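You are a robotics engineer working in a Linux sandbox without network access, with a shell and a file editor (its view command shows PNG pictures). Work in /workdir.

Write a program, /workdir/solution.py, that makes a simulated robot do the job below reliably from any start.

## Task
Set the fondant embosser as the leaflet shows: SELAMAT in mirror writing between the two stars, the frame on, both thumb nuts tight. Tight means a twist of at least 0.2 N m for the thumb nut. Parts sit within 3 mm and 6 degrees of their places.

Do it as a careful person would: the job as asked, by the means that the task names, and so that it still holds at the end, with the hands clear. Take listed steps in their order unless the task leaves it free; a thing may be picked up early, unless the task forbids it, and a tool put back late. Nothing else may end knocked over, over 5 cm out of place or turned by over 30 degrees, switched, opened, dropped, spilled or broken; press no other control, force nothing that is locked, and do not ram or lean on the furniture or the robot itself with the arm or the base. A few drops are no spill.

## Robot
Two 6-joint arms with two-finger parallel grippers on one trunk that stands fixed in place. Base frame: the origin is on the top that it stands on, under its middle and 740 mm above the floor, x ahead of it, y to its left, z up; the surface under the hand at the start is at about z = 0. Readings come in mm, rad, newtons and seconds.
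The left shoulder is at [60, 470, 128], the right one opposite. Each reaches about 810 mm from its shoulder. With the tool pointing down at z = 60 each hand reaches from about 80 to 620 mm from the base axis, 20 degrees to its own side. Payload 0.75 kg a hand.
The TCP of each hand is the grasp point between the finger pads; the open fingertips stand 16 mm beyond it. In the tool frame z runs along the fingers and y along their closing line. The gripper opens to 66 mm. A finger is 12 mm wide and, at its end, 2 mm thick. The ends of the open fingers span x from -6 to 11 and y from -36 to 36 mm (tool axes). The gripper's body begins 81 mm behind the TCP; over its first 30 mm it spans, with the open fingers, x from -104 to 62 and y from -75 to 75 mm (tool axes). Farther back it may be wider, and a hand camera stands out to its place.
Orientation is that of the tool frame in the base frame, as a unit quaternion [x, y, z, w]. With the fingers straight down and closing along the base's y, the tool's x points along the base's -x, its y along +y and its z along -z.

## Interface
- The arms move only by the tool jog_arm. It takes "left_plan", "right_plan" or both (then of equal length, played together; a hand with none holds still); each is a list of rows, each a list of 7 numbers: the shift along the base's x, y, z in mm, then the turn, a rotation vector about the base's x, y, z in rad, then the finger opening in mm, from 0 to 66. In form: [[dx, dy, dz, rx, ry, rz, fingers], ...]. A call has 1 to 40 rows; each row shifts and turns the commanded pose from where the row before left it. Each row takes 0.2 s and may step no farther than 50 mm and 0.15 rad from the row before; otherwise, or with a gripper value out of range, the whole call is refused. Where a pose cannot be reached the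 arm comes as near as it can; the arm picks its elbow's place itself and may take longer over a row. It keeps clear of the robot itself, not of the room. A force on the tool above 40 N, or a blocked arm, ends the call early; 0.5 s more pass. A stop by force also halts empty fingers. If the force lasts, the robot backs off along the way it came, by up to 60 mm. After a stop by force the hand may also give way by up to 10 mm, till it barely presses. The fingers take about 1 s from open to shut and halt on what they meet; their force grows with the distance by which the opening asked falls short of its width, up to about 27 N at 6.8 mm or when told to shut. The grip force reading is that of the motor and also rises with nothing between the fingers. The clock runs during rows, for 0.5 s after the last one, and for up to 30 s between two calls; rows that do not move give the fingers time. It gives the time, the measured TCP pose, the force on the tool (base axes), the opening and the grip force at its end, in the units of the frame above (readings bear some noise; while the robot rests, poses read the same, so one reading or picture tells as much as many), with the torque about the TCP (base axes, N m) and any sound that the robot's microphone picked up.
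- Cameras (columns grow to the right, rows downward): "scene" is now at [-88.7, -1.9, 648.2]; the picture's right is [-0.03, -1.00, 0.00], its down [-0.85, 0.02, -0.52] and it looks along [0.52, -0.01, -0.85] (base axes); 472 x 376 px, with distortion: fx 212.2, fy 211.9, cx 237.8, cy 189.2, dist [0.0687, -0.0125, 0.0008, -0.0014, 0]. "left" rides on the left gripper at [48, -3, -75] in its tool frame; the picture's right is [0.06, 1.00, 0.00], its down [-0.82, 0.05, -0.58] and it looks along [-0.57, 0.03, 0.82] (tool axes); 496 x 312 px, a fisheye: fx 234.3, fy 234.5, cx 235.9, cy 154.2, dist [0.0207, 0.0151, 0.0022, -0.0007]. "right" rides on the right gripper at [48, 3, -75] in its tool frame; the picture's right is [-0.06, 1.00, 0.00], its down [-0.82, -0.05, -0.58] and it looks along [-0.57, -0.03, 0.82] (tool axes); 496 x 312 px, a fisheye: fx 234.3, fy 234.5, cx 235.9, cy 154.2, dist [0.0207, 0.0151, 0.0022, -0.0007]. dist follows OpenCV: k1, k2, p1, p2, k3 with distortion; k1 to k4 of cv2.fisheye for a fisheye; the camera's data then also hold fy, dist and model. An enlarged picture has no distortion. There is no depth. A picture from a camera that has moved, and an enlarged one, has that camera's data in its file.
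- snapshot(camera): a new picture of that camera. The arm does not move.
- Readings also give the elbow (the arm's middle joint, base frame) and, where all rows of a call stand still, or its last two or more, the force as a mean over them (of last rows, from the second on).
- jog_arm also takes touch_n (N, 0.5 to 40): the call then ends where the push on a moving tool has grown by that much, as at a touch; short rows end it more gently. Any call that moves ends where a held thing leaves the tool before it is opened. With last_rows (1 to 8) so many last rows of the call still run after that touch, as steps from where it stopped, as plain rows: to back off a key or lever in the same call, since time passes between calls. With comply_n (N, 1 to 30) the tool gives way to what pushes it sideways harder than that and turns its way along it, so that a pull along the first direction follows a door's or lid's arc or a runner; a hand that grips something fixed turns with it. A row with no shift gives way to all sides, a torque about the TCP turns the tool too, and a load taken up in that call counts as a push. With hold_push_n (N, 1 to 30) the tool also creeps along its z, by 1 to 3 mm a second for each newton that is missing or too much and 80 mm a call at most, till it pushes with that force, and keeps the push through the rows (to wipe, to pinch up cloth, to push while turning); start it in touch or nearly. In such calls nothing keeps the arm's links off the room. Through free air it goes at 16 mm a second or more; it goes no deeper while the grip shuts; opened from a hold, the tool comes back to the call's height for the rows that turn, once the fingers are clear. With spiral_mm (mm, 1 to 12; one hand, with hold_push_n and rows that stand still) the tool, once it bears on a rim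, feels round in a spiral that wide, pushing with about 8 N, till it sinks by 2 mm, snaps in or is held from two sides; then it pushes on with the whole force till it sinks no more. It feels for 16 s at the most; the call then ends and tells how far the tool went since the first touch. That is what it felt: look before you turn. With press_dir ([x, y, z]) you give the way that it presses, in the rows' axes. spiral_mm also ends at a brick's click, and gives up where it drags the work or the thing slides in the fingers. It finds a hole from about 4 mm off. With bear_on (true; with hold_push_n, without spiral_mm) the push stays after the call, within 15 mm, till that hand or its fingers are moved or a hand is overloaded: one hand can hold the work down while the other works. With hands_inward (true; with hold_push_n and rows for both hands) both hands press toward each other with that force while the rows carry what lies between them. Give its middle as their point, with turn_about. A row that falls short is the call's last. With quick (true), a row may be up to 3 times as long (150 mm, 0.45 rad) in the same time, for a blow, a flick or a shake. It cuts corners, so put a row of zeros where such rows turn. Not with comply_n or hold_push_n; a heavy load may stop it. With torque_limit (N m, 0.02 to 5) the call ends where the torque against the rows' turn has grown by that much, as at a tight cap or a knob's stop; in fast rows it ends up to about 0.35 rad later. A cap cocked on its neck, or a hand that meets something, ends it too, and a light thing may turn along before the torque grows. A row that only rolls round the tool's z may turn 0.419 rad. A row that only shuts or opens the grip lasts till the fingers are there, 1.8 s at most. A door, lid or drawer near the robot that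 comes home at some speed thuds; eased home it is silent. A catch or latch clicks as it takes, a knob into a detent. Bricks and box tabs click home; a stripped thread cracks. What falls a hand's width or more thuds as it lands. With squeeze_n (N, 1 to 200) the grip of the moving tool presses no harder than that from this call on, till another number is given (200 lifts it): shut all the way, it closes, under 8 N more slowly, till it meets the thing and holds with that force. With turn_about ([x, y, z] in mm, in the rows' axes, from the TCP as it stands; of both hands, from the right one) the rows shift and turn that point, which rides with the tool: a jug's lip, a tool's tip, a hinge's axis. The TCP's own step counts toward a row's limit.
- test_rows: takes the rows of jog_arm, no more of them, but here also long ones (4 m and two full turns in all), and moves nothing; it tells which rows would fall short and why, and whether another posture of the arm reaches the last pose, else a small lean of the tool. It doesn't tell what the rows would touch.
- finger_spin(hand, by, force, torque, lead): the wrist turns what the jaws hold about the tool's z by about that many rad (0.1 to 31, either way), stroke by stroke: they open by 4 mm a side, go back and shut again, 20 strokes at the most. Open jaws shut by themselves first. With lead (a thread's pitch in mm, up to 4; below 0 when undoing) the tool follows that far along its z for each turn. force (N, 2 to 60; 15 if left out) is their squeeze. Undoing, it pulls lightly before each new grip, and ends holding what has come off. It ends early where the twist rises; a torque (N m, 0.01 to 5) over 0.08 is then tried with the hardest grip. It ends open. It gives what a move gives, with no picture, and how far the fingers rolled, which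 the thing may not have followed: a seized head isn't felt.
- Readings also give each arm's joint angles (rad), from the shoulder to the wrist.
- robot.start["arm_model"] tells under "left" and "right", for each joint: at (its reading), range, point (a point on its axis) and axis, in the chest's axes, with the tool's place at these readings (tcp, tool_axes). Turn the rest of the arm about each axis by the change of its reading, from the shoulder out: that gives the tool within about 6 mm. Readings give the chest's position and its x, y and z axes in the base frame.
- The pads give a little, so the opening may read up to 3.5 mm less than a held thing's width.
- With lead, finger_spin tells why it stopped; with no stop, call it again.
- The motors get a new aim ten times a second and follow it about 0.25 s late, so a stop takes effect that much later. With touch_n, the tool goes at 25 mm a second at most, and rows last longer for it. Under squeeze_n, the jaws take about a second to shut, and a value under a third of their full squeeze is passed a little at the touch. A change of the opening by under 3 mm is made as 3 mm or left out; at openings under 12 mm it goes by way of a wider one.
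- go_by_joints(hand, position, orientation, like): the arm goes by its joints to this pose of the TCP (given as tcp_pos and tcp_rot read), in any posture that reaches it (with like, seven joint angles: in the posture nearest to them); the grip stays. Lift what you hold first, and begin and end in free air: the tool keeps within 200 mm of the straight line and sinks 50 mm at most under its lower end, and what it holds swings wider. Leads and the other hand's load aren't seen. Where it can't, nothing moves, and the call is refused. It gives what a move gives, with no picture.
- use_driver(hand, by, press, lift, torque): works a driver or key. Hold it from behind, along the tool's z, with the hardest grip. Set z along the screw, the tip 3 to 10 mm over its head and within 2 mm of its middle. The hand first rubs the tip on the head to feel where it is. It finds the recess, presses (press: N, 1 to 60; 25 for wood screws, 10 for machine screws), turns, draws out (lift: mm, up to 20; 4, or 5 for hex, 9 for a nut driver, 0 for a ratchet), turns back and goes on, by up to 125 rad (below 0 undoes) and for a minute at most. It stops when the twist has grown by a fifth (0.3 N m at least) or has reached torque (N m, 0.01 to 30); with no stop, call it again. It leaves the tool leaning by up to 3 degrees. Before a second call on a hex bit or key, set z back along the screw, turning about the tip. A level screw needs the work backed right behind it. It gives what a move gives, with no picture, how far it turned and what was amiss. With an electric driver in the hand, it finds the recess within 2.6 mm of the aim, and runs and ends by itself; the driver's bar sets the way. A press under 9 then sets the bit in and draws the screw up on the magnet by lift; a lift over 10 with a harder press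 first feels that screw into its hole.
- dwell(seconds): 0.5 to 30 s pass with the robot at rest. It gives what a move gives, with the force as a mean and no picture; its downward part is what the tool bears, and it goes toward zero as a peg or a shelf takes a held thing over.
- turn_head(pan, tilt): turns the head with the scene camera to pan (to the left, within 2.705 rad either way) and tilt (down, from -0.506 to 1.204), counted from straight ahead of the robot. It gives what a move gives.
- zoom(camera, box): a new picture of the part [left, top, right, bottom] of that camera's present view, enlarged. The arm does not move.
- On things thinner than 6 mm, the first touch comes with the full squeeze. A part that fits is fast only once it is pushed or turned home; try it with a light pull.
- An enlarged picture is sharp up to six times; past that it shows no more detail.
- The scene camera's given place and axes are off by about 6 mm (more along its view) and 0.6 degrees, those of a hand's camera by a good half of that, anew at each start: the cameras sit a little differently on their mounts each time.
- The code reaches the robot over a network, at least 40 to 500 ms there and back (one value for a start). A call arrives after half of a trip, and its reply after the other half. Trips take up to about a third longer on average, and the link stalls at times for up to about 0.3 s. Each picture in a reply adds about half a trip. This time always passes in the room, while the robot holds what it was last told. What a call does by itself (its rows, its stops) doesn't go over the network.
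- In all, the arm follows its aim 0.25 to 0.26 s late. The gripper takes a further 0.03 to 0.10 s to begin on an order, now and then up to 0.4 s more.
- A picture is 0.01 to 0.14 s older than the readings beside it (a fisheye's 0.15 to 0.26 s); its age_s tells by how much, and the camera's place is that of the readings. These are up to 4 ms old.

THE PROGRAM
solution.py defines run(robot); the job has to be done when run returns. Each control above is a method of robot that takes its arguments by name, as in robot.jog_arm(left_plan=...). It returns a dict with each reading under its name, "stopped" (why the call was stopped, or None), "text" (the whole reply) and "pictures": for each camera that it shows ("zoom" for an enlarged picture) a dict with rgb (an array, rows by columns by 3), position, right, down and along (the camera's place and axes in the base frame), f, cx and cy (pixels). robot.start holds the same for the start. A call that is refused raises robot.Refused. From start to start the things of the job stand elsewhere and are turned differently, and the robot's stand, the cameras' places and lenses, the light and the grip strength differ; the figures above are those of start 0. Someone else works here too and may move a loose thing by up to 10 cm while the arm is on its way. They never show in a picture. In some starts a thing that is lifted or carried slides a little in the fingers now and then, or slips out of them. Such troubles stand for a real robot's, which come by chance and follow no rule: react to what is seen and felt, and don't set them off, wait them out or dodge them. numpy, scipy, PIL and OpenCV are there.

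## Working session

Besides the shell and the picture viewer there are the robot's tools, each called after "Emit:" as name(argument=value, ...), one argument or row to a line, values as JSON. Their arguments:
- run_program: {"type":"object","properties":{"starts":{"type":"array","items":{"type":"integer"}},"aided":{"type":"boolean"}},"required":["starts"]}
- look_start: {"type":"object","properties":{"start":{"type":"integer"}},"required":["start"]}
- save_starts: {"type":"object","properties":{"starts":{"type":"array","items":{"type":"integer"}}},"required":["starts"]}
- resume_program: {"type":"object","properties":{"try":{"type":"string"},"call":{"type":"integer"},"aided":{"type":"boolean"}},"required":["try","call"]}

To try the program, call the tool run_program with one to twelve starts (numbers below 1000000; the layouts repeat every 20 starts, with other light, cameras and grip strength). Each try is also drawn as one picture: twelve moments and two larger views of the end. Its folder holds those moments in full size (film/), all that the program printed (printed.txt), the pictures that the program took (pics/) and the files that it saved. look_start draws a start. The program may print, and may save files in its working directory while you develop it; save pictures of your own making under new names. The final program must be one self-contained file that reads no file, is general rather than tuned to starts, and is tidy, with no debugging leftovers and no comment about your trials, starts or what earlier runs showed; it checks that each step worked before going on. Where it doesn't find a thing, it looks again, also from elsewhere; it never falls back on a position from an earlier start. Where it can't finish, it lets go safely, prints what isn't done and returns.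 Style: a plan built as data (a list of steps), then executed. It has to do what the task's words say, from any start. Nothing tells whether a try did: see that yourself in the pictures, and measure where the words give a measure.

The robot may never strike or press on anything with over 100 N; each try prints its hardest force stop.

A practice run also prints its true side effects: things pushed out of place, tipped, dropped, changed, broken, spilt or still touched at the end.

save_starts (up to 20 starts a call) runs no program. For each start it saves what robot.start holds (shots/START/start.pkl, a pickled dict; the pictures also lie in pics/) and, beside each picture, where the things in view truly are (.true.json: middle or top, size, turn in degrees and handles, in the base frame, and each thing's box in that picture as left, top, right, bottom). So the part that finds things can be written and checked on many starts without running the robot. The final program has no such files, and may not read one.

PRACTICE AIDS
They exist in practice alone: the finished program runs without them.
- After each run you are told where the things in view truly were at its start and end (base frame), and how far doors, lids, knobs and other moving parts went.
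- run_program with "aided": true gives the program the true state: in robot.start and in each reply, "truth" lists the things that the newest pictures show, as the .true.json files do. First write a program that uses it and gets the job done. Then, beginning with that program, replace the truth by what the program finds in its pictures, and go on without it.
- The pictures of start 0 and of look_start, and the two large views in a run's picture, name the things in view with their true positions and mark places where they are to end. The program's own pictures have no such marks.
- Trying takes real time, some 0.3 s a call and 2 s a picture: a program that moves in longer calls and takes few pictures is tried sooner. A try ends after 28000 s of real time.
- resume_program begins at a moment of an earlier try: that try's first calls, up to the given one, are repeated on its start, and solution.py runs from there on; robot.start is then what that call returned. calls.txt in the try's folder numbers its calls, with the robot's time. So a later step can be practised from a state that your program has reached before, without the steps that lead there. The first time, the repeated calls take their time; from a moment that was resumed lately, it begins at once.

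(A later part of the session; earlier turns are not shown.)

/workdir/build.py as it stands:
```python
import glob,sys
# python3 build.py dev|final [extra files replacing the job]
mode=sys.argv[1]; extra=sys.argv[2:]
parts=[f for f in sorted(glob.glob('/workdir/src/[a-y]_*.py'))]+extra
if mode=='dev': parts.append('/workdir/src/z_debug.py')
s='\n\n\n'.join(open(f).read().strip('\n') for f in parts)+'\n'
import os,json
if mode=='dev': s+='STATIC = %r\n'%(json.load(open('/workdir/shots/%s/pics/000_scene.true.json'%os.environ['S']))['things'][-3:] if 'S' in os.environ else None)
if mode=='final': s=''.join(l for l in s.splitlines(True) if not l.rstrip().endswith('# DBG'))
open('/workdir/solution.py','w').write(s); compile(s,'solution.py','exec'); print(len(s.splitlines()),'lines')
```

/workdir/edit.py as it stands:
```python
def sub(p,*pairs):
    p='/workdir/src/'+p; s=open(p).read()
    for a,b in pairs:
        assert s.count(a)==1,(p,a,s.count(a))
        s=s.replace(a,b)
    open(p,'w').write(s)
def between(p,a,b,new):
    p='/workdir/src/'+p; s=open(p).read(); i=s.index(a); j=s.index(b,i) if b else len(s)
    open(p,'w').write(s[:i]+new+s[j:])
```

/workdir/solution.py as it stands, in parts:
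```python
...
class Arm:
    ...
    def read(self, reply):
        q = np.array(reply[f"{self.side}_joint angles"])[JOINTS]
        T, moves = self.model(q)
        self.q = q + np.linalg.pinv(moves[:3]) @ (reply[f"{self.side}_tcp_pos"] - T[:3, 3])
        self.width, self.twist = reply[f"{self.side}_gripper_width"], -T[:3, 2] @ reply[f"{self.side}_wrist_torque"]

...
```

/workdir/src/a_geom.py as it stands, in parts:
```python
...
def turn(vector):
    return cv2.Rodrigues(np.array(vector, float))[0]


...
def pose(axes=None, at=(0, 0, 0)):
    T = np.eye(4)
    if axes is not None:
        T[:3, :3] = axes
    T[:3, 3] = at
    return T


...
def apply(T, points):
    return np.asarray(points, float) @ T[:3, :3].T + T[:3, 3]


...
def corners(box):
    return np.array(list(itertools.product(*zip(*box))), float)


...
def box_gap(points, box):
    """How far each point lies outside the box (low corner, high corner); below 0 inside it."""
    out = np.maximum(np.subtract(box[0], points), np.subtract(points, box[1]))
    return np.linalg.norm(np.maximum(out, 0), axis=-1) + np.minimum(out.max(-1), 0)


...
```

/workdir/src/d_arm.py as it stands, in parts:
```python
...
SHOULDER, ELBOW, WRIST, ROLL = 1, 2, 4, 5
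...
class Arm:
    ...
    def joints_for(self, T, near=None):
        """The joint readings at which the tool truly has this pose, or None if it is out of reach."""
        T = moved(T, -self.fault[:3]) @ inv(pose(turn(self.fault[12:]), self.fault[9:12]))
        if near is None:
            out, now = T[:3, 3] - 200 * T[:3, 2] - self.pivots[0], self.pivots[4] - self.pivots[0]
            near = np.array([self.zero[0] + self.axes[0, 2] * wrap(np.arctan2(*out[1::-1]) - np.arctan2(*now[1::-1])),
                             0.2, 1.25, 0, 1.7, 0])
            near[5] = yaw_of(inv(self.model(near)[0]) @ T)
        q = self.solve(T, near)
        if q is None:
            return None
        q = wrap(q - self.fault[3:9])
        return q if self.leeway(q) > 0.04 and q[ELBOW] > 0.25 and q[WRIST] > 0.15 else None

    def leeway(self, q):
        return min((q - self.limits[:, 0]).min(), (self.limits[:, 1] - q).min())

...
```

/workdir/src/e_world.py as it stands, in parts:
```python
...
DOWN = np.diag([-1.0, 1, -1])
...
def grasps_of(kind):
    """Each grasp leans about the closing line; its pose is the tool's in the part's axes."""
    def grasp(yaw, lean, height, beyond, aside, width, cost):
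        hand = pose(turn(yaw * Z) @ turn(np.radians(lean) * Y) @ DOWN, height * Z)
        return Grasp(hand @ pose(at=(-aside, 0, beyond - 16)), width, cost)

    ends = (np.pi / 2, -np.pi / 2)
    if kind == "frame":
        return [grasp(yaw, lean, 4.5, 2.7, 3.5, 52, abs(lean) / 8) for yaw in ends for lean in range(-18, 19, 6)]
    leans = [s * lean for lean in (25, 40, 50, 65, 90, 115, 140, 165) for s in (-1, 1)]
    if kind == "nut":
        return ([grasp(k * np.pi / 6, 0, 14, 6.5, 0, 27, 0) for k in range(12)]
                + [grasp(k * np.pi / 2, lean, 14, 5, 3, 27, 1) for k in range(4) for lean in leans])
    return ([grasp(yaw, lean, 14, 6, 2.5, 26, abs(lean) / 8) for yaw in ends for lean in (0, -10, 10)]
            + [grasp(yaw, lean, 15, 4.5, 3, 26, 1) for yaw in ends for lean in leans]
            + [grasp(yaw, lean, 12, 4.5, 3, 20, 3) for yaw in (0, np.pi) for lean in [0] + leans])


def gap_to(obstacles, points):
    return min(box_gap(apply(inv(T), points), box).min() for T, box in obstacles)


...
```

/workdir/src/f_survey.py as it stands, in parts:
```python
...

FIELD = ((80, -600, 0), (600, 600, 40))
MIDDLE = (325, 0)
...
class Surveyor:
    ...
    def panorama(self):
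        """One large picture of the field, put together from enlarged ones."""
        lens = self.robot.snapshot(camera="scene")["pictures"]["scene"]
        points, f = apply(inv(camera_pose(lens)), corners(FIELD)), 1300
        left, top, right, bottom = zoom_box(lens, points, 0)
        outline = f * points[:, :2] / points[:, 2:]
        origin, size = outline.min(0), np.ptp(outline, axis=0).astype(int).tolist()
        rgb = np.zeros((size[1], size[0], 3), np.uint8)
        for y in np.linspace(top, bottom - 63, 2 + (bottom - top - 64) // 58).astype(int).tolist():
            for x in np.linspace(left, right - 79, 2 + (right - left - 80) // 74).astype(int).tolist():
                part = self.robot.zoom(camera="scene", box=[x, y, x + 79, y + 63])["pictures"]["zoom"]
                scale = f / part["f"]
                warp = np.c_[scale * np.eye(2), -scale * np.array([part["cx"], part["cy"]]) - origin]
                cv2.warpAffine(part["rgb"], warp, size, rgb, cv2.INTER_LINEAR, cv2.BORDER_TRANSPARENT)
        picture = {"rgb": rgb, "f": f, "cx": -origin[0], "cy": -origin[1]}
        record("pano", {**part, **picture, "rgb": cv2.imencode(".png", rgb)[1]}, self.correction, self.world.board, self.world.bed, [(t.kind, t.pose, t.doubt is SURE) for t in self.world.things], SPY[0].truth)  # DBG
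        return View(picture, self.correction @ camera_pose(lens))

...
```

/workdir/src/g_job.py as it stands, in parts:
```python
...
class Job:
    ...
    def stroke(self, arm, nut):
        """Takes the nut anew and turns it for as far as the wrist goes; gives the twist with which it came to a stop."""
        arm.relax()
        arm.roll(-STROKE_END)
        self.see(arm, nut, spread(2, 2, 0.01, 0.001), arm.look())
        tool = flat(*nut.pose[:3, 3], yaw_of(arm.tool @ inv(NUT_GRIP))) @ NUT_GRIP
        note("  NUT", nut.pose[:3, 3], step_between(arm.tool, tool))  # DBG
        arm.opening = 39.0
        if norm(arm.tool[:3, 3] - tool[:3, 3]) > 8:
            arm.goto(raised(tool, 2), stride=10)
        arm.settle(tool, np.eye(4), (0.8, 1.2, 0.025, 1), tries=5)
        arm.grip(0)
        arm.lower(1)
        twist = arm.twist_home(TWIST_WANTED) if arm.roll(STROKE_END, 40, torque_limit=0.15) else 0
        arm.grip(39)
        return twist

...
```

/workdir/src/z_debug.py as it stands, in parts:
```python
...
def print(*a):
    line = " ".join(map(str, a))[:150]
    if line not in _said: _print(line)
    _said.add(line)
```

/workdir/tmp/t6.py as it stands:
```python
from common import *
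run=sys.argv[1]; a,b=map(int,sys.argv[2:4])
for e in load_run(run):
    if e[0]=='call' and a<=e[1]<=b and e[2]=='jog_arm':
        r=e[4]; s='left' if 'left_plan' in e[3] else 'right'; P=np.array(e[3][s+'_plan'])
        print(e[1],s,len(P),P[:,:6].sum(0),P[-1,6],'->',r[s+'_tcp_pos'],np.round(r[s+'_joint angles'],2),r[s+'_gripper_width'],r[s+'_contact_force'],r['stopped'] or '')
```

```bash
cd /workdir; for r in 6 10; do grep "^leg\|width\|TROUBLE" runs/035_start$r/notes.txt | cut -c1-150 | sed -n 3,22p; done; cd tmp; python3 t6.py 035_start5 457 467
```

```text
leg ? right False [ 161.54 -323.37   10.92] tilt 90.99 [238.49  -8.49  24.  ] lean 115.0 26
  width 31.9
TROUBLE the fingers missed the part
leg ? right False [ 161.54 -323.9    11.02] tilt 91.07 [242.  -0.  24.] lean 115.0 26
TROUBLE the part is not where it was
leg ? right False [  84.43 -283.37   10.78] tilt 89.81 [ 242. -130.   24.] lean 90.0 26
leg T right False [  85.62 -282.97   12.49] tilt 92.09 [238.49  -8.49  24.  ] lean 115.0 26
  width 31.6
TROUBLE the fingers missed the part
leg ? right False [  84.67 -283.97   10.78] tilt 89.8 [ 242. -130.   24.] lean 90.0 26
leg T right False [  86.26 -283.69   12.64] tilt 93.06 [242.  -0.  24.] lean 115.0 26
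  width 31.9
TROUBLE the fingers missed the part
leg ? right False [  84.48 -283.64   10.83] tilt 89.87 [ 242. -130.   24.] lean 90.0 26
leg T right False [  86.06 -283.5    12.51] tilt 92.87 [ 242. -130.   24.] lean 90.0 26
  width 24.9
leg T right False [ 241.61 -130.55   24.9 ] tilt 89.95 [230.   130.    15.99] lean 40.0 26
  width 24.9
leg T left True [229.93 130.27  13.96] tilt 0.28 [315.56  31.66  26.  ] lean 0.0 26
  width 24.9
leg T right False [ 176.16 -326.6    11.19] tilt 91.41 [228.49  -8.49  24.  ] lean 115.0 26
  width 31.4
TROUBLE the fingers missed the part
leg T right False [ 176.   -327.19   11.03] tilt 91.38 [228.49  -8.49  24.  ] lean 115.0 26
  width 31.4
TROUBLE the fingers missed the part
leg T right False [ 175.83 -326.75   11.27] tilt 91.51 [228.49  -8.49  24.  ] lean 115.0 26
  width 31.7
TROUBLE the fingers missed the part
leg T right False [ 175.46 -327.59   11.08] tilt 91.13 [228.49  -8.49  24.  ] lean 115.0 26
  width 31.4
TROUBLE the fingers missed the part
leg T right False [ 175.44 -327.18   11.07] tilt 91.43 [228.49  -8.49  24.  ] lean 90.0 26
  width 24.8
leg T left False [228.22  -8.2   25.29] tilt 89.95 [230.   130.    17.52] lean 65.0 26
  width 24.8
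leg T left True [230.21 130.99  14.83] tilt 0.4 [312.17  39.26  26.  ] lean 0.0 26
  width 24.8
leg A left True [383.22 164.8   14.11] tilt 0.38 [312.55  14.72  26.  ] lean 0.0 26
  width 24.8
457 right 7 [ -1.89  -2.4  -23.12  -0.05   0.04  -0.  ] 0.0 -> [307.5, -172.6, 70.7] [ 0.9   0.23  0.    1.82 -0.05  1.12 -0.71] 25.9 [0.6, 1.7, 1.9] 
459 right 3 [0. 0. 0. 0. 0. 0.] 39.0 -> [307.3, -172.9, 69.5] [ 0.9   0.23  0.    1.82 -0.05  1.12 -0.71] 38.8 [-0.4, 1.0, 1.4] 
461 right 1 [ 0.46  0.58  4.75  0.01 -0.01 -0.  ] 39.0 -> [306.8, -173.4, 69.5] [ 0.9   0.23  0.    1.82 -0.05  1.13 -0.71] 38.8 [-0.1, 1.7, 1.4] 
462 right 14 [ 0.    0.    0.   -0.07  0.08  2.  ] 39.0 -> [307.9, -173.7, 67.4] [ 0.91  0.23  0.    1.83 -0.07  1.11 -2.68] 38.8 [3.5, 2.9, 0.6] 
464 right 8 [ 5.87  6.45 -7.55  0.06 -0.01 -0.57] 39.0 -> [311.6, -168.5, 64.0] [ 0.89  0.24  0.    1.83 -0.04  1.08 -2.16] 38.8 [-2.8, -2.6, 0.2] 
465 right 8 [-3.24 -0.79 -0.08 -0.02  0.02  0.75] 39.0 -> [310.2, -166.9, 63.4] [ 0.89  0.24  0.    1.83 -0.03  1.07 -2.91] 38.8 [1.0, 2.2, 1.3] 
466 right 6 [-1.41 -0.45 10.47  0.   -0.01  0.4 ] 39.0 -> [308.9, -167.3, 62.4] [ 0.9   0.24  0.    1.83 -0.03  1.07 -3.06] 38.8 [3.2, 3.6, 0.6] 
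```

```bash
cd /workdir/tmp; cat > t7.py <<'E'
from common import *
def grasp(yaw, lean, height, beyond, aside):
    hand = pose(turn(yaw * Z) @ turn(np.radians(lean) * Y) @ DOWN, height * Z)
    return hand @ pose(at=(-aside, 0, beyond - 16))
P=np.array([(x,0,16-d) for d in np.arange(0,45,.25) for x in np.linspace(-1.6-.36*d,8.8+.2*d,60)])
for h,b,a in ((15,4.5,3),(16.5,4.5,3),(17.5,3,2.5),(3,4.5,3),(1,4.5,3)):
  print(h,b,a)
  for lean in (25,40,50,65,90,115,140,165):
    o=[]
    for s in (1,-1):
        p=apply(grasp(np.pi/2,s*lean,h,b,a),P); p[:,0]=0
        gap=box_gap(p,((-17,-10.5,0),(17,10.5,4.85))).min()
        def area(z0,z1):
            m=(abs(p[:,1])<10.5)&(p[:,2]>z0)&(p[:,2]<z1)
            return cv2.contourArea(cv2.convexHull(np.float32(p[m,1:]))) if m.sum()>2 else 0
        o.append('%5.1f body %4.0f flange %3.0f'%(gap,area(5,20.8),area(0,4.85)))
    print('  ',lean,o)
E
python3 t7.py
```

```text
15 4.5 3
   25 ['  4.1 body  147 flange   0', '  3.6 body  146 flange   0']
   40 ['  3.7 body  154 flange   0', '  3.0 body  153 flange   0']
   50 ['  3.7 body  159 flange   0', '  2.8 body  158 flange   0']
   65 ['  4.1 body  170 flange   0', '  3.0 body  169 flange   0']
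   90 ['  0.2 body  192 flange   0', '  1.3 body  191 flange   0']
   115 [' -2.4 body  210 flange  29', ' -2.4 body  215 flange  21']
   140 [' -2.4 body  208 flange  58', ' -2.4 body  210 flange  53']
   165 [' -2.4 body  211 flange  84', ' -2.4 body  211 flange  78']
16.5 4.5 3
   25 ['  5.6 body  123 flange   0', '  5.1 body  122 flange   0']
   40 ['  5.2 body  131 flange   0', '  4.5 body  131 flange   0']
   50 ['  5.2 body  137 flange   0', '  4.3 body  137 flange   0']
   65 ['  5.6 body  147 flange   0', '  4.5 body  148 flange   0']
   90 ['  1.6 body  170 flange   0', '  2.8 body  171 flange   0']
   115 [' -2.4 body  207 flange  22', ' -2.4 body  209 flange  12']
   140 [' -2.4 body  220 flange  56', ' -2.4 body  222 flange  49']
   165 [' -2.4 body  232 flange  84', ' -2.4 body  232 flange  78']
17.5 3 2.5
   25 ['  8.2 body   81 flange   0', '  7.3 body   88 flange   0']
   40 ['  7.7 body   89 flange   0', '  6.3 body   98 flange   0']
   50 ['  7.6 body   95 flange   0', '  5.9 body  106 flange   0']
   65 ['  7.7 body  105 flange   0', '  5.7 body  119 flange   0']
   90 ['  3.5 body  129 flange   0', '  3.6 body  145 flange   0']
   115 [' -2.3 body  177 flange  10', ' -1.9 body  192 flange   8']
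   140 [' -2.4 body  204 flange  48', ' -2.4 body  213 flange  47']
   165 [' -2.4 body  224 flange  80', ' -2.4 body  226 flange  78']
3 4.5 3
   25 [' -2.4 body  234 flange  68', ' -2.4 body  243 flange  65']
   40 [' -2.4 body  198 flange  74', ' -2.4 body  206 flange  71']
   50 [' -2.4 body  173 flange  76', ' -2.4 body  181 flange  74']
   65 [' -2.4 body  129 flange  73', ' -2.4 body  139 flange  73']
   90 [' -2.4 body   76 flange  71', ' -2.4 body   77 flange  71']
   115 [' -2.4 body   50 flange  75', ' -2.4 body   48 flange  76']
   140 [' -2.4 body   32 flange  76', ' -2.4 body   28 flange  80']
   165 [' -2.4 body   29 flange  65', ' -2.4 body   26 flange  68']
1 4.5 3
   25 [' -2.4 body  226 flange  76', ' -2.4 body  240 flange  72']
   40 [' -2.4 body  180 flange  81', ' -2.4 body  194 flange  77']
   50 [' -2.4 body  147 flange  80', ' -2.4 body  163 flange  77']
   65 [' -2.4 body   95 flange  77', ' -2.4 body  108 flange  75']
   90 [' -2.4 body   48 flange  71', ' -2.4 body   48 flange  71']
   115 [' -2.4 body   22 flange  71', ' -2.4 body   20 flange  71']
   140 [' -2.4 body   12 flange  65', ' -2.4 body    8 flange  66']
   165 [' -2.4 body    7 flange  59', ' -2.4 body    5 flange  60']
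```

```bash
cd /workdir; python3 - <<'E'
from edit import *
between('e_world.py','    leans = [s * lean','def gap_to','''    above, below = ([s * lean for lean in leans for s in (-1, 1)] for leans in ((25, 40, 50, 65), (90, 115, 140, 165)))
    if kind == "nut":
        return ([grasp(k * np.pi / 6, 0, 14, 6.5, 0, 27, 0) for k in range(12)]
                + [grasp(k * np.pi / 2, lean, 14, 5, 3, 27, 1) for k in range(4) for lean in above + below])
    return ([grasp(yaw, lean, 14, 6, 2.5, 26, abs(lean) / 8) for yaw in ends for lean in (0, -10, 10)]
            + [grasp(yaw, lean, 15, 4.5, 3, 26, 1) for yaw in ends for lean in above]
            + [grasp(yaw, lean, 17, 4, 3, 26, 1.5) for yaw in ends for lean in (-90, 90)]
            + [grasp(yaw, lean, 3, 4.5, 3, 34, 1.5) for yaw in ends for lean in below]
            + [grasp(yaw, lean, 12, 4.5, 3, 20, 3) for yaw in (0, np.pi) for lean in (0, *above, *below)])


''')
sub('e_world.py',('''    """Each grasp leans about the closing line; its pose is the tool's in the part's axes."""''',
'''    """Each grasp leans about the closing line; its pose is the tool's in the part's axes. A tile is held by the ends
    of its body, by the ends of its foot, or by its sides."""'''))
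sub('d_arm.py',('''        return q if self.leeway(q) > 0.04 and q[ELBOW] > 0.25 and q[WRIST] > 0.15 else None
''','''        if self.leeway(q) < -0.04 or q[ELBOW] < 0.25 or q[WRIST] < 0.15:
            return None
        return np.clip(q, *(self.limits + (0.04, -0.04)).T)
'''))
sub('g_job.py',('(0.8, 1.2, 0.025, 1), tries=5','(0.8, 1.2, 0.025, 0.05), tries=5'))
sub('f_survey.py',('FIELD = ((80, -600, 0), (600, 600, 40))','FIELD = [(x, y, z) for x, half in ((30, 360), (130, 590), (600, 590)) for y in (-half, half) for z in (0, 40)]'),
('corners(FIELD)','FIELD'))
E
grep -n "def apply" -A3 src/a_geom.py; grep -n "STEP seat the frame" -A40 runs/035_start10/notes.txt | grep -v "peak\|  seat\|CALL" | cut -c1-150 | head -50
```

```text
43:def apply(T, points):
44-    return np.asarray(points, float) @ T[:3, :3].T + T[:3, 3]
45-
46-
429:STEP seat the frame 437 863.9
430-leg frame right True [431.51 -34.67  24.72] tilt 0.46 [311.8  -34.54  31.  ] lean 0.0 52
431-  see frame 439 0.73 [ 0.28  0.    0.05 -0.04  1.17 -0.13]
432-  see frame 441 0.68 [ 0.16 -0.26 -0.42  0.02 -0.47 -0.01]
433-  settle 0 0.75 [ 0.39  0.53  0.97  0.43 -0.9   0.11]
434-  settle 3 0.28 [ 0.26 -0.52 -0.56  0.1  -0.11  0.06]
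435-  width 51.2
436-STOPPED 448 jog_arm stopped in row 4 (right hand): the held thing left the tool; the commanded pose is now the measured one
437-TROUBLE the right arm stopped: stopped in row 4 (right hand): the held thing left the tool; the commanded pose is now the measured one
438-STEP free_hands both hands 448 892.4
439-STEP survey the parts 449 898.4
441-bed 0.75 [311.8  -34.54  13.86   0.06  -0.12  -0.14]
442-frame 0.84 [429.45 -34.61  24.77  -0.    -0.35  -0.56]
453-  found nut 1.36 ('nut', 0, 1.36, 0)
455-  found nut 1.35 ('nut', 0, 1.35, 0)
456:STEP seat the frame 462 898.4
457-leg frame right True [429.45 -34.61  24.77] tilt 0.35 [311.8  -34.54  31.  ] lean 0.0 52
458-  see frame 464 0.72 [ 0.57 -3.32  0.19 -0.03  1.61 -0.12]
459-  see frame 466 0.68 [ 0.16 -0.13 -0.41  0.09 -0.97  0.02]
460-  settle 2 1.99 [ 0.9   0.19 -1.05  0.31 -0.32  0.01]
461-  settle 1 0.51 [-0.45 -0.43  0.04 -0.15  0.09  0.06]
462-  width 51.2
463-  see frame 475 0.75 [ 0.26  0.56 -0.21 -0.11 -0.84 -0.06]
464-  bed 475 0.68 [-0.26  0.43  0.21 -0.34  0.07  0.16]
465-  OFF [ 0.87  1.11 37.22 -0.68 -0.51  0.21] 39.29
466-  see frame 477 0.76 [-0.06 -0.16 -0.18  0.01  0.25  0.13]
467-  bed 477 0.69 [-0.03  0.32  0.32 -0.33  0.06  0.01]
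468-  OFF [ 1.52  1.62 31.85  0.25  0.1  -0.23] 32.56
469-  settle 5 3.78 [-0.09 -1.73 -4.93 -0.99 -0.24  0.04]
470-  see frame 485 0.76 [ 0.    0.68 -0.39 -1.08  0.47 -0.1 ]
471-  bed 485 0.7 [ 0.01  0.17  0.04 -0.24  0.15 -0.05]
472-  OFF [-0.12  1.86 24.08 -0.27  0.82 -0.14] 25.18
473-  settle 5 1.42 [ 0.04 -0.75 -4.42 -0.82 -0.08 -0.04]
474-  see frame 494 0.76 [ 0.31 -0.17  0.08 -0.72  0.12 -0.02]
475-  bed 494 0.72 [ 0.32  0.37  0.06 -0.24  0.28  0.  ]
476-  OFF [-0.02 -0.3  17.23 -0.91  0.82  0.07] 20.07
477-  see frame 496 0.84 [-0.51  0.34  0.06  0.11  0.15  0.01]
478-  bed 496 0.72 [ 0.17  0.02 -0.09 -0.17  0.19 -0.02]
479-  OFF [ 0.52  0.76 10.48  0.16 -0.08  0.02] 10.96
480-  see frame 498 0.83 [ 0.05 -0.15 -0.31 -0.01  0.86 -0.07]
481-  bed 498 0.63 [ 0.37  0.17  0.14 -0.08  0.19 -0.02]
482-  OFF [0.76 0.41 2.24 0.22 0.97 0.  ] 3.27
483-  see frame 500 0.81 [-0.22 -0.18 -1.75 -0.38  0.1  -0.03]
484-  bed 500 0.71 [-0.16  0.53 -0.69  0.1   0.33  0.01]
485-  SEATED [ 0.71  0.07 -0.3   0.04  1.21 -0.11]
486-STEP seat the left thumb nut 500 972.8
487-leg nut right False [ 431.8  -245.24   13.87] tilt 0.33 [220.   0.  14.] lean 0.0 27
488-  see nut 503 0.74 [-1.87 -1.54  1.04  0.63  0.17 -0.05]
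489-  see nut 505 0.73 [ 0.1   0.18 -0.52  0.07 -0.03 -0.01]
490-  settle 1 0.53 [ 0.27 -0.48 -0.28  0.14 -0.33 -0.1 ]
```

```bash
cd /workdir; python3 build.py dev
```

```text
1800 lines
```

Emit:
run_program(
  starts=[26,37,28,34],
  aided=true,
)

```text
start 26: the program crashed; ended at 0 s after 0 calls; force stops 0; side effects: none; picture: runs/036_start26/film.png
truly, at the start (base frame, mm): star tile middle [230.0, 154.0, 26.0], turned 67.0 degrees; letter t tile middle [143.0, -322.0, 10.0], turned -145.0 degrees; letter a tile middle [372.0, 154.0, 26.0], turned 105.0 degrees; letter m tile middle [368.0, -247.0, 26.0], turned -173.0 degrees; letter a tile middle [145.0, 161.0, 10.0], turned 52.0 degrees; letter l tile middle [228.0, -359.0, 26.0], turned -70.0 degrees; letter e tile middle [460.0, 203.0, 26.0], turned -29.0 degrees; letter s tile middle [333.0, 302.0, 26.0], turned -75.0 degrees; star tile middle [316.0, -333.0, 26.0], turned -138.0 degrees; clamp frame middle [425.0, -35.0, 28.0], turned -90.0 degrees; thumb nut middle [425.0, -245.0, 24.0], turned 180.0 degrees; thumb nut middle [425.0, -310.0, 24.0], turned 180.0 degrees; embosser bed middle [305.0, -35.0, 34.0], turned -90.0 degrees; embosser work board middle [325.0, -35.0, 12.0], turned -90.0 degrees; fondant embosser leaflet middle [628.0, -102.0, 133.0], turned -86.0 degrees
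truly, at the end (base frame, mm): star tile middle [230.0, 154.0, 26.0], turned 67.0 degrees; letter t tile middle [143.0, -322.0, 10.0], turned -145.0 degrees; letter a tile middle [372.0, 154.0, 26.0], turned 105.0 degrees; letter m tile middle [368.0, -247.0, 26.0], turned -173.0 degrees; letter a tile middle [145.0, 161.0, 10.0], turned 52.0 degrees; letter l tile middle [228.0, -359.0, 26.0], turned -70.0 degrees; letter e tile middle [460.0, 203.0, 26.0], turned -29.0 degrees; letter s tile middle [333.0, 302.0, 26.0], turned -75.0 degrees; star tile middle [316.0, -333.0, 26.0], turned -138.0 degrees; clamp frame middle [425.0, -35.0, 28.0], turned -90.0 degrees; thumb nut middle [425.0, -245.0, 24.0], turned 180.0 degrees; thumb nut middle [425.0, -310.0, 24.0], turned 180.0 degrees; embosser bed middle [305.0, -35.0, 34.0], turned -90.0 degrees; embosser work board middle [325.0, -35.0, 12.0], turned -90.0 degrees; fondant embosser leaflet middle [628.0, -102.0, 133.0], turned -86.0 degrees
calls 0 pictures 0 cpu 0
Traceback (most recent call last):
  File "solution.py", line 1792, in run
    _run(SPY[0])
    ~~~~^^^^^^^^
  File "solution.py", line 1749, in run
    job.do(steps[0])
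    ~~~~~~^^^^^^^^^^
  File "solution.py", line 1445, in do
    note("STEP", name_of(step), SPY[0].n, SPY[0].time)  # DBG
    ~~~~^^^^^^^^^^^^^^^^^^^^^^^^^^^^^^^^^^^^^^^^^^^^^^
  File "solution.py", line 1757, in note
    print(*[np.round(x, 2) if isinstance(x, float) else np.r_[x[:3], np.degrees(x[3:])] if isinstance(x, np.ndarray) and x.shape == (6,) else x for x in a], file=NOTES, flush=True)
    ~~~~~^^^^^^^^^^^^^^^^^^^^^^^^^^^^^^^^^^^^^^^^^^^^^^^^^^^^^^^^^^^^^^^^^^^^^^^^^^^^^^^^^^^^^^^^^^^^^^^^^^^^^^^^^^^^^^^^^^^^^^^^^^^^^^^^^^^^^^^^^^^^^^^^^^^^^^^^^^^^^^^^^^^^^^^^^^^
TypeError: print() got an unexpected keyword argument 'file'

start 37: the program crashed; ended at 0 s after 0 calls; force stops 0; side effects: none; picture: runs/036_start37/film.png
truly, at the start (base frame, mm): star tile middle [177.0, 102.0, 26.0], turned 175.0 degrees; letter t tile middle [219.0, -22.0, 26.0], turned 82.0 degrees; letter a tile middle [301.0, 231.0, 26.0], turned 94.0 degrees; letter m tile middle [330.0, -176.0, 26.0], turned 179.0 degrees; letter a tile middle [234.0, 126.0, 26.0], turned -20.0 degrees; letter l tile middle [201.0, -161.0, 26.0], turned 38.0 degrees; letter e tile middle [506.0, 298.0, 10.0], turned 135.0 degrees; letter s tile middle [399.0, 374.0, 26.0], turned 55.0 degrees; star tile middle [442.0, -357.0, 26.0], turned 81.0 degrees; clamp frame middle [425.0, 15.0, 28.0], turned -90.0 degrees; thumb nut middle [429.0, -176.0, 24.0], turned -136.0 degrees; thumb nut middle [425.0, -241.0, 24.0], turned 60.0 degrees; embosser bed middle [305.0, 15.0, 34.0], turned -90.0 degrees; embosser work board middle [325.0, 15.0, 12.0], turned -90.0 degrees; fondant embosser leaflet middle [602.0, 54.0, 133.0], turned -94.0 degrees
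truly, at the end (base frame, mm): star tile middle [177.0, 102.0, 26.0], turned 175.0 degrees; letter t tile middle [219.0, -22.0, 26.0], turned 82.0 degrees; letter a tile middle [301.0, 231.0, 26.0], turned 94.0 degrees; letter m tile middle [330.0, -176.0, 26.0], turned 179.0 degrees; letter a tile middle [234.0, 126.0, 26.0], turned -20.0 degrees; letter l tile middle [201.0, -161.0, 26.0], turned 38.0 degrees; letter e tile middle [506.0, 298.0, 10.0], turned 135.0 degrees; letter s tile middle [399.0, 374.0, 26.0], turned 55.0 degrees; star tile middle [442.0, -357.0, 26.0], turned 81.0 degrees; clamp frame middle [425.0, 15.0, 28.0], turned -90.0 degrees; thumb nut middle [429.0, -176.0, 24.0], turned -136.0 degrees; thumb nut middle [425.0, -241.0, 24.0], turned 60.0 degrees; embosser bed middle [305.0, 15.0, 34.0], turned -90.0 degrees; embosser work board middle [325.0, 15.0, 12.0], turned -90.0 degrees; fondant embosser leaflet middle [602.0, 54.0, 133.0], turned -94.0 degrees
calls 0 pictures 0 cpu 0
Traceback (most recent call last):
  File "solution.py", line 1792, in run
    _run(SPY[0])
    ~~~~^^^^^^^^
  File "solution.py", line 1749, in run
    job.do(steps[0])
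    ~~~~~~^^^^^^^^^^
  File "solution.py", line 1445, in do
    note("STEP", name_of(step), SPY[0].n, SPY[0].time)  # DBG
    ~~~~^^^^^^^^^^^^^^^^^^^^^^^^^^^^^^^^^^^^^^^^^^^^^^
  File "solution.py", line 1757, in note
    print(*[np.round(x, 2) if isinstance(x, float) else np.r_[x[:3], np.degrees(x[3:])] if isinstance(x, np.ndarray) and x.shape == (6,) else x for x in a], file=NOTES, flush=True)
    ~~~~~^^^^^^^^^^^^^^^^^^^^^^^^^^^^^^^^^^^^^^^^^^^^^^^^^^^^^^^^^^^^^^^^^^^^^^^^^^^^^^^^^^^^^^^^^^^^^^^^^^^^^^^^^^^^^^^^^^^^^^^^^^^^^^^^^^^^^^^^^^^^^^^^^^^^^^^^^^^^^^^^^^^^^^^^^^^
TypeError: print() got an unexpected keyword argument 'file'

start 28: the program crashed; ended at 0 s after 0 calls; force stops 0; side effects: none; picture: runs/036_start28/film.png
truly, at the start (base frame, mm): star tile middle [225.0, 286.0, 26.0], turned -124.0 degrees; letter t tile middle [161.0, -298.0, 19.0], turned 90.0 degrees; letter a tile middle [345.0, 175.0, 26.0], turned -87.0 degrees; letter m tile middle [372.0, -252.0, 26.0], turned 82.0 degrees; letter a tile middle [182.0, 141.0, 26.0], turned 179.0 degrees; letter l tile middle [236.0, -38.0, 26.0], turned -175.0 degrees; letter e tile middle [466.0, 226.0, 26.0], turned -91.0 degrees; letter s tile middle [324.0, 232.0, 26.0], turned -97.0 degrees; star tile middle [377.0, -402.0, 26.0], turned 15.0 degrees; clamp frame middle [425.0, -35.0, 28.0], turned -90.0 degrees; thumb nut middle [425.0, -245.0, 24.0], turned 180.0 degrees; thumb nut middle [425.0, -310.0, 24.0], turned 180.0 degrees; embosser bed middle [305.0, -35.0, 34.0], turned -90.0 degrees; embosser work board middle [325.0, -35.0, 12.0], turned -90.0 degrees; fondant embosser leaflet middle [622.0, -103.0, 133.0], turned -94.0 degrees
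truly, at the end (base frame, mm): star tile middle [225.0, 286.0, 26.0], turned -124.0 degrees; letter t tile middle [161.0, -298.0, 19.0], turned 90.0 degrees; letter a tile middle [345.0, 175.0, 26.0], turned -87.0 degrees; letter m tile middle [372.0, -252.0, 26.0], turned 82.0 degrees; letter a tile middle [182.0, 141.0, 26.0], turned 179.0 degrees; letter l tile middle [236.0, -38.0, 26.0], turned -175.0 degrees; letter e tile middle [466.0, 226.0, 26.0], turned -91.0 degrees; letter s tile middle [324.0, 232.0, 26.0], turned -97.0 degrees; star tile middle [377.0, -402.0, 26.0], turned 15.0 degrees; clamp frame middle [425.0, -35.0, 28.0], turned -90.0 degrees; thumb nut middle [425.0, -245.0, 24.0], turned 180.0 degrees; thumb nut middle [425.0, -310.0, 24.0], turned 180.0 degrees; embosser bed middle [305.0, -35.0, 34.0], turned -90.0 degrees; embosser work board middle [325.0, -35.0, 12.0], turned -90.0 degrees; fondant embosser leaflet middle [622.0, -103.0, 133.0], turned -94.0 degrees
calls 0 pictures 0 cpu 0
Traceback (most recent call last):
  File "solution.py", line 1792, in run
    _run(SPY[0])
    ~~~~^^^^^^^^
  File "solution.py", line 1749, in run
    job.do(steps[0])
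    ~~~~~~^^^^^^^^^^
  File "solution.py", line 1445, in do
    note("STEP", name_of(step), SPY[0].n, SPY[0].time)  # DBG
    ~~~~^^^^^^^^^^^^^^^^^^^^^^^^^^^^^^^^^^^^^^^^^^^^^^
  File "solution.py", line 1757, in note
    print(*[np.round(x, 2) if isinstance(x, float) else np.r_[x[:3], np.degrees(x[3:])] if isinstance(x, np.ndarray) and x.shape == (6,) else x for x in a], file=NOTES, flush=True)
    ~~~~~^^^^^^^^^^^^^^^^^^^^^^^^^^^^^^^^^^^^^^^^^^^^^^^^^^^^^^^^^^^^^^^^^^^^^^^^^^^^^^^^^^^^^^^^^^^^^^^^^^^^^^^^^^^^^^^^^^^^^^^^^^^^^^^^^^^^^^^^^^^^^^^^^^^^^^^^^^^^^^^^^^^^^^^^^^^
TypeError: print() got an unexpected keyword argument 'file'

start 34: the program crashed; ended at 0 s after 0 calls; force stops 0; side effects: none; picture: runs/036_start34/film.png
truly, at the start (base frame, mm): star tile middle [159.0, 84.0, 19.0], turned -130.0 degrees; letter t tile middle [241.0, -396.0, 26.0], turned 16.0 degrees; letter a tile middle [345.0, 175.0, 26.0], turned -87.0 degrees; letter m tile middle [304.0, -249.0, 26.0], turned 167.0 degrees; letter a tile middle [204.0, 195.0, 26.0], turned -154.0 degrees; letter l tile middle [202.0, -321.0, 26.0], turned 42.0 degrees; letter e tile middle [444.0, 228.0, 26.0], turned 74.0 degrees; letter s tile middle [314.0, 293.0, 26.0], turned -146.0 degrees; star tile middle [287.0, -406.0, 26.0], turned -9.0 degrees; clamp frame middle [425.0, -35.0, 28.0], turned -90.0 degrees; thumb nut middle [425.0, -245.0, 24.0], turned 180.0 degrees; thumb nut middle [425.0, -310.0, 24.0], turned 180.0 degrees; embosser bed middle [305.0, -35.0, 34.0], turned -90.0 degrees; embosser work board middle [325.0, -35.0, 12.0], turned -90.0 degrees; fondant embosser leaflet middle [614.0, -136.0, 133.0], turned -93.0 degrees
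truly, at the end (base frame, mm): star tile middle [159.0, 84.0, 19.0], turned -130.0 degrees; letter t tile middle [241.0, -396.0, 26.0], turned 16.0 degrees; letter a tile middle [345.0, 175.0, 26.0], turned -87.0 degrees; letter m tile middle [304.0, -249.0, 26.0], turned 167.0 degrees; letter a tile middle [204.0, 195.0, 26.0], turned -154.0 degrees; letter l tile middle [202.0, -321.0, 26.0], turned 42.0 degrees; letter e tile middle [444.0, 228.0, 26.0], turned 74.0 degrees; letter s tile middle [314.0, 293.0, 26.0], turned -146.0 degrees; star tile middle [287.0, -406.0, 26.0], turned -9.0 degrees; clamp frame middle [425.0, -35.0, 28.0], turned -90.0 degrees; thumb nut middle [425.0, -245.0, 24.0], turned 180.0 degrees; thumb nut middle [425.0, -310.0, 24.0], turned 180.0 degrees; embosser bed middle [305.0, -35.0, 34.0], turned -90.0 degrees; embosser work board middle [325.0, -35.0, 12.0], turned -90.0 degrees; fondant embosser leaflet middle [614.0, -136.0, 133.0], turned -93.0 degrees
calls 0 pictures 0 cpu 0
Traceback (most recent call last):
  File "solution.py", line 1792, in run
    _run(SPY[0])
    ~~~~^^^^^^^^
  File "solution.py", line 1749, in run
    job.do(steps[0])
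    ~~~~~~^^^^^^^^^^
  File "solution.py", line 1445, in do
    note("STEP", name_of(step), SPY[0].n, SPY[0].time)  # DBG
    ~~~~^^^^^^^^^^^^^^^^^^^^^^^^^^^^^^^^^^^^^^^^^^^^^^
  File "solution.py", line 1757, in note
    print(*[np.round(x, 2) if isinstance(x, float) else np.r_[x[:3], np.degrees(x[3:])] if isinstance(x, np.ndarray) and x.shape == (6,) else x for x in a], file=NOTES, flush=True)
    ~~~~~^^^^^^^^^^^^^^^^^^^^^^^^^^^^^^^^^^^^^^^^^^^^^^^^^^^^^^^^^^^^^^^^^^^^^^^^^^^^^^^^^^^^^^^^^^^^^^^^^^^^^^^^^^^^^^^^^^^^^^^^^^^^^^^^^^^^^^^^^^^^^^^^^^^^^^^^^^^^^^^^^^^^^^^^^^^
TypeError: print() got an unexpected keyword argument 'file'
```

```bash
cd /workdir; sed -i 's/^    print(\*\[np.round/    _print(*[np.round/' src/z_debug.py; cat > smoke.py <<'E'
import runpy,pickle,os,ast,builtins,symtable
src=open('/workdir/solution.py').read()
os.chdir('/tmp')
g=runpy.run_path('/workdir/solution.py')
def walk(t):
    for s in t.get_symbols():
        if s.is_global() and s.is_referenced() and s.get_name() not in g and not hasattr(builtins,s.get_name()): print('UNDEFINED',s.get_name(),t.get_name())
    for c in t.get_children(): walk(c)
walk(symtable.symtable(src,'s','exec'))
class Stop(BaseException): pass
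class R:
    start=pickle.load(open('/workdir/shots/0/start.pkl','rb'))
    class Refused(Exception): pass
    def __getattr__(s,n): raise Stop(n)
try: g['run'](R())
except Stop as e: print('smoke ok',e)
E
python3 build.py dev; python3 smoke.py
```

```text
1800 lines
UNDEFINED x top
UNDEFINED y top
UNDEFINED glyph top
UNDEFINED k top
UNDEFINED side top
UNDEFINED half top
UNDEFINED z top
UNDEFINED seat top
UNDEFINED verb top
calls 0 pictures 0 cpu 0
smoke ok jog_arm
```

```bash
cd /workdir; sed -i "s/if s.is_global() and/if t.get_name()!='top' and s.is_global() and/" smoke.py; python3 smoke.py
```

```text
calls 0 pictures 0 cpu 0
smoke ok jog_arm
```

Emit:
run_program(
  starts=[26,37,28,34],
  aided=true,
)

```text
start 26: the program ran to its end; ended at 1351 s after 697 calls; force stops 0; side effects: none; picture: runs/037_start26/film.png
truly, at the start (base frame, mm): star tile middle [230.0, 154.0, 26.0], turned 67.0 degrees; letter t tile middle [143.0, -322.0, 10.0], turned -145.0 degrees; letter a tile middle [372.0, 154.0, 26.0], turned 105.0 degrees; letter m tile middle [368.0, -247.0, 26.0], turned -173.0 degrees; letter a tile middle [145.0, 161.0, 10.0], turned 52.0 degrees; letter l tile middle [228.0, -359.0, 26.0], turned -70.0 degrees; letter e tile middle [460.0, 203.0, 26.0], turned -29.0 degrees; letter s tile middle [333.0, 302.0, 26.0], turned -75.0 degrees; star tile middle [316.0, -333.0, 26.0], turned -138.0 degrees; clamp frame middle [425.0, -35.0, 28.0], turned -90.0 degrees; thumb nut middle [425.0, -245.0, 24.0], turned 180.0 degrees; thumb nut middle [425.0, -310.0, 24.0], turned 180.0 degrees; embosser bed middle [305.0, -35.0, 34.0], turned -90.0 degrees; embosser work board middle [325.0, -35.0, 12.0], turned -90.0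 degrees; fondant embosser leaflet middle [628.0, -102.0, 133.0], turned -86.0 degrees
truly, at the end (base frame, mm): star tile middle [305.0, 63.0, 38.0], turned 90.0 degrees; letter t tile middle [305.0, 39.0, 38.0], turned -90.0 degrees; letter a tile middle [305.0, 15.0, 38.0], turned -90.0 degrees; letter m tile middle [305.0, -11.0, 38.0], turned -90.0 degrees; letter a tile middle [305.0, -35.0, 38.0], turned -90.0 degrees; letter l tile middle [305.0, -60.0, 38.0], turned -90.0 degrees; letter e tile middle [305.0, -84.0, 38.0], turned -90.0 degrees; letter s tile middle [305.0, -109.0, 38.0], turned -90.0 degrees; star tile middle [305.0, -133.0, 38.0], turned -90.0 degrees; clamp frame middle [305.0, -34.0, 35.0], turned -90.0 degrees; thumb nut middle [305.0, 103.0, 49.0], turned 180.0 degrees; thumb nut middle [305.0, -173.0, 49.0], turned -178.0 degrees
The embosser is set.
calls 697 pictures 185 cpu 160

start 37: the program ran to its end; ended at 1447 s after 679 calls; force stops 0; side effects: none; picture: runs/037_start37/film.png
truly, at the start (base frame, mm): star tile middle [177.0, 102.0, 26.0], turned 175.0 degrees; letter t tile middle [219.0, -22.0, 26.0], turned 82.0 degrees; letter a tile middle [301.0, 231.0, 26.0], turned 94.0 degrees; letter m tile middle [330.0, -176.0, 26.0], turned 179.0 degrees; letter a tile middle [234.0, 126.0, 26.0], turned -20.0 degrees; letter l tile middle [201.0, -161.0, 26.0], turned 38.0 degrees; letter e tile middle [506.0, 298.0, 10.0], turned 135.0 degrees; letter s tile middle [399.0, 374.0, 26.0], turned 55.0 degrees; star tile middle [442.0, -357.0, 26.0], turned 81.0 degrees; clamp frame middle [425.0, 15.0, 28.0], turned -90.0 degrees; thumb nut middle [429.0, -176.0, 24.0], turned -136.0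 degrees; thumb nut middle [425.0, -241.0, 24.0], turned 60.0 degrees; embosser bed middle [305.0, 15.0, 34.0], turned -90.0 degrees; embosser work board middle [325.0, 15.0, 12.0], turned -90.0 degrees; fondant embosser leaflet middle [602.0, 54.0, 133.0], turned -94.0 degrees
truly, at the end (base frame, mm): star tile middle [306.0, 113.0, 38.0], turned 90.0 degrees; letter t tile middle [305.0, 89.0, 38.0], turned -90.0 degrees; letter a tile middle [305.0, 16.0, 38.0], turned -90.0 degrees; letter m tile middle [306.0, 39.0, 38.0], turned -90.0 degrees; letter a tile middle [306.0, 64.0, 38.0], turned -90.0 degrees; letter l tile middle [305.0, -10.0, 38.0], turned -90.0 degrees; letter e tile middle [305.0, -34.0, 38.0], turned -90.0 degrees; letter s tile middle [305.0, -58.0, 38.0], turned 90.0 degrees; star tile middle [305.0, -83.0, 38.0], turned 90.0 degrees; clamp frame middle [305.0, 16.0, 35.0], turned -90.0 degrees; thumb nut middle [305.0, 153.0, 49.0], turned -151.0 degrees; thumb nut middle [305.0, -123.0, 49.0], turned 30.0 degrees
The embosser is set.
calls 679 pictures 180 cpu 101

start 28: the program ran to its end; ended at 1252 s after 616 calls; force stops 0; side effects: none; picture: runs/037_start28/film.png
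truly, at the start (base frame, mm): star tile middle [225.0, 286.0, 26.0], turned -124.0 degrees; letter t tile middle [161.0, -298.0, 19.0], turned 90.0 degrees; letter a tile middle [345.0, 175.0, 26.0], turned -87.0 degrees; letter m tile middle [372.0, -252.0, 26.0], turned 82.0 degrees; letter a tile middle [182.0, 141.0, 26.0], turned 179.0 degrees; letter l tile middle [236.0, -38.0, 26.0], turned -175.0 degrees; letter e tile middle [466.0, 226.0, 26.0], turned -91.0 degrees; letter s tile middle [324.0, 232.0, 26.0], turned -97.0 degrees; star tile middle [377.0, -402.0, 26.0], turned 15.0 degrees; clamp frame middle [425.0, -35.0, 28.0], turned -90.0 degrees; thumb nut middle [425.0, -245.0, 24.0], turned 180.0 degrees; thumb nut middle [425.0, -310.0, 24.0], turned 180.0 degrees; embosser bed middle [305.0, -35.0, 34.0], turned -90.0 degrees; embosser work board middle [325.0, -35.0, 12.0], turned -90.0 degrees; fondant embosser leaflet middle [622.0, -103.0, 133.0], turned -94.0 degrees
truly, at the end (base frame, mm): star tile middle [306.0, 63.0, 38.0], turned -90.0 degrees; letter t tile middle [305.0, 38.0, 38.0], turned -90.0 degrees; letter a tile middle [306.0, 14.0, 38.0], turned -90.0 degrees; letter m tile middle [306.0, -10.0, 38.0], turned -90.0 degrees; letter a tile middle [305.0, -35.0, 38.0], turned -90.0 degrees; letter l tile middle [306.0, -59.0, 38.0], turned -90.0 degrees; letter e tile middle [305.0, -84.0, 38.0], turned -90.0 degrees; letter s tile middle [306.0, -108.0, 38.0], turned -90.0 degrees; star tile middle [306.0, -134.0, 38.0], turned 90.0 degrees; clamp frame middle [306.0, -34.0, 35.0], turned -90.0 degrees; thumb nut middle [306.0, 103.0, 49.0], turned 148.0 degrees; thumb nut middle [306.0, -173.0, 49.0], turned 180.0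 degrees
The embosser is set.
calls 616 pictures 161 cpu 88

start 34: the program ran to its end; ended at 1320 s after 656 calls; force stops 0; side effects: none; picture: runs/037_start34/film.png
truly, at the start (base frame, mm): star tile middle [159.0, 84.0, 19.0], turned -130.0 degrees; letter t tile middle [241.0, -396.0, 26.0], turned 16.0 degrees; letter a tile middle [345.0, 175.0, 26.0], turned -87.0 degrees; letter m tile middle [304.0, -249.0, 26.0], turned 167.0 degrees; letter a tile middle [204.0, 195.0, 26.0], turned -154.0 degrees; letter l tile middle [202.0, -321.0, 26.0], turned 42.0 degrees; letter e tile middle [444.0, 228.0, 26.0], turned 74.0 degrees; letter s tile middle [314.0, 293.0, 26.0], turned -146.0 degrees; star tile middle [287.0, -406.0, 26.0], turned -9.0 degrees; clamp frame middle [425.0, -35.0, 28.0], turned -90.0 degrees; thumb nut middle [425.0, -245.0, 24.0], turned 180.0 degrees; thumb nut middle [425.0, -310.0, 24.0], turned 180.0 degrees; embosser bed middle [305.0, -35.0, 34.0], turned -90.0 degrees; embosser work board middle [325.0, -35.0, 12.0], turned -90.0 degrees; fondant embosser leaflet middle [614.0, -136.0, 133.0], turned -93.0 degrees
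truly, at the end (base frame, mm): star tile middle [305.0, 64.0, 38.0], turned 90.0 degrees; letter t tile middle [305.0, 39.0, 38.0], turned -90.0 degrees; letter a tile middle [305.0, 14.0, 38.0], turned -90.0 degrees; letter m tile middle [305.0, -11.0, 38.0], turned -90.0 degrees; letter a tile middle [305.0, -35.0, 38.0], turned -90.0 degrees; letter l tile middle [305.0, -60.0, 38.0], turned -90.0 degrees; letter e tile middle [305.0, -84.0, 38.0], turned -90.0 degrees; letter s tile middle [305.0, -108.0, 38.0], turned -90.0 degrees; star tile middle [305.0, -133.0, 38.0], turned 90.0 degrees; clamp frame middle [306.0, -34.0, 35.0], turned -90.0 degrees; thumb nut middle [305.0, 103.0, 49.0], turned 145.0 degrees; thumb nut middle [305.0, -173.0, 49.0], turned 151.0 degrees
seat the S in pocket 8: the part is not where it was
The embosser is set.
calls 656 pictures 181 cpu 111
```

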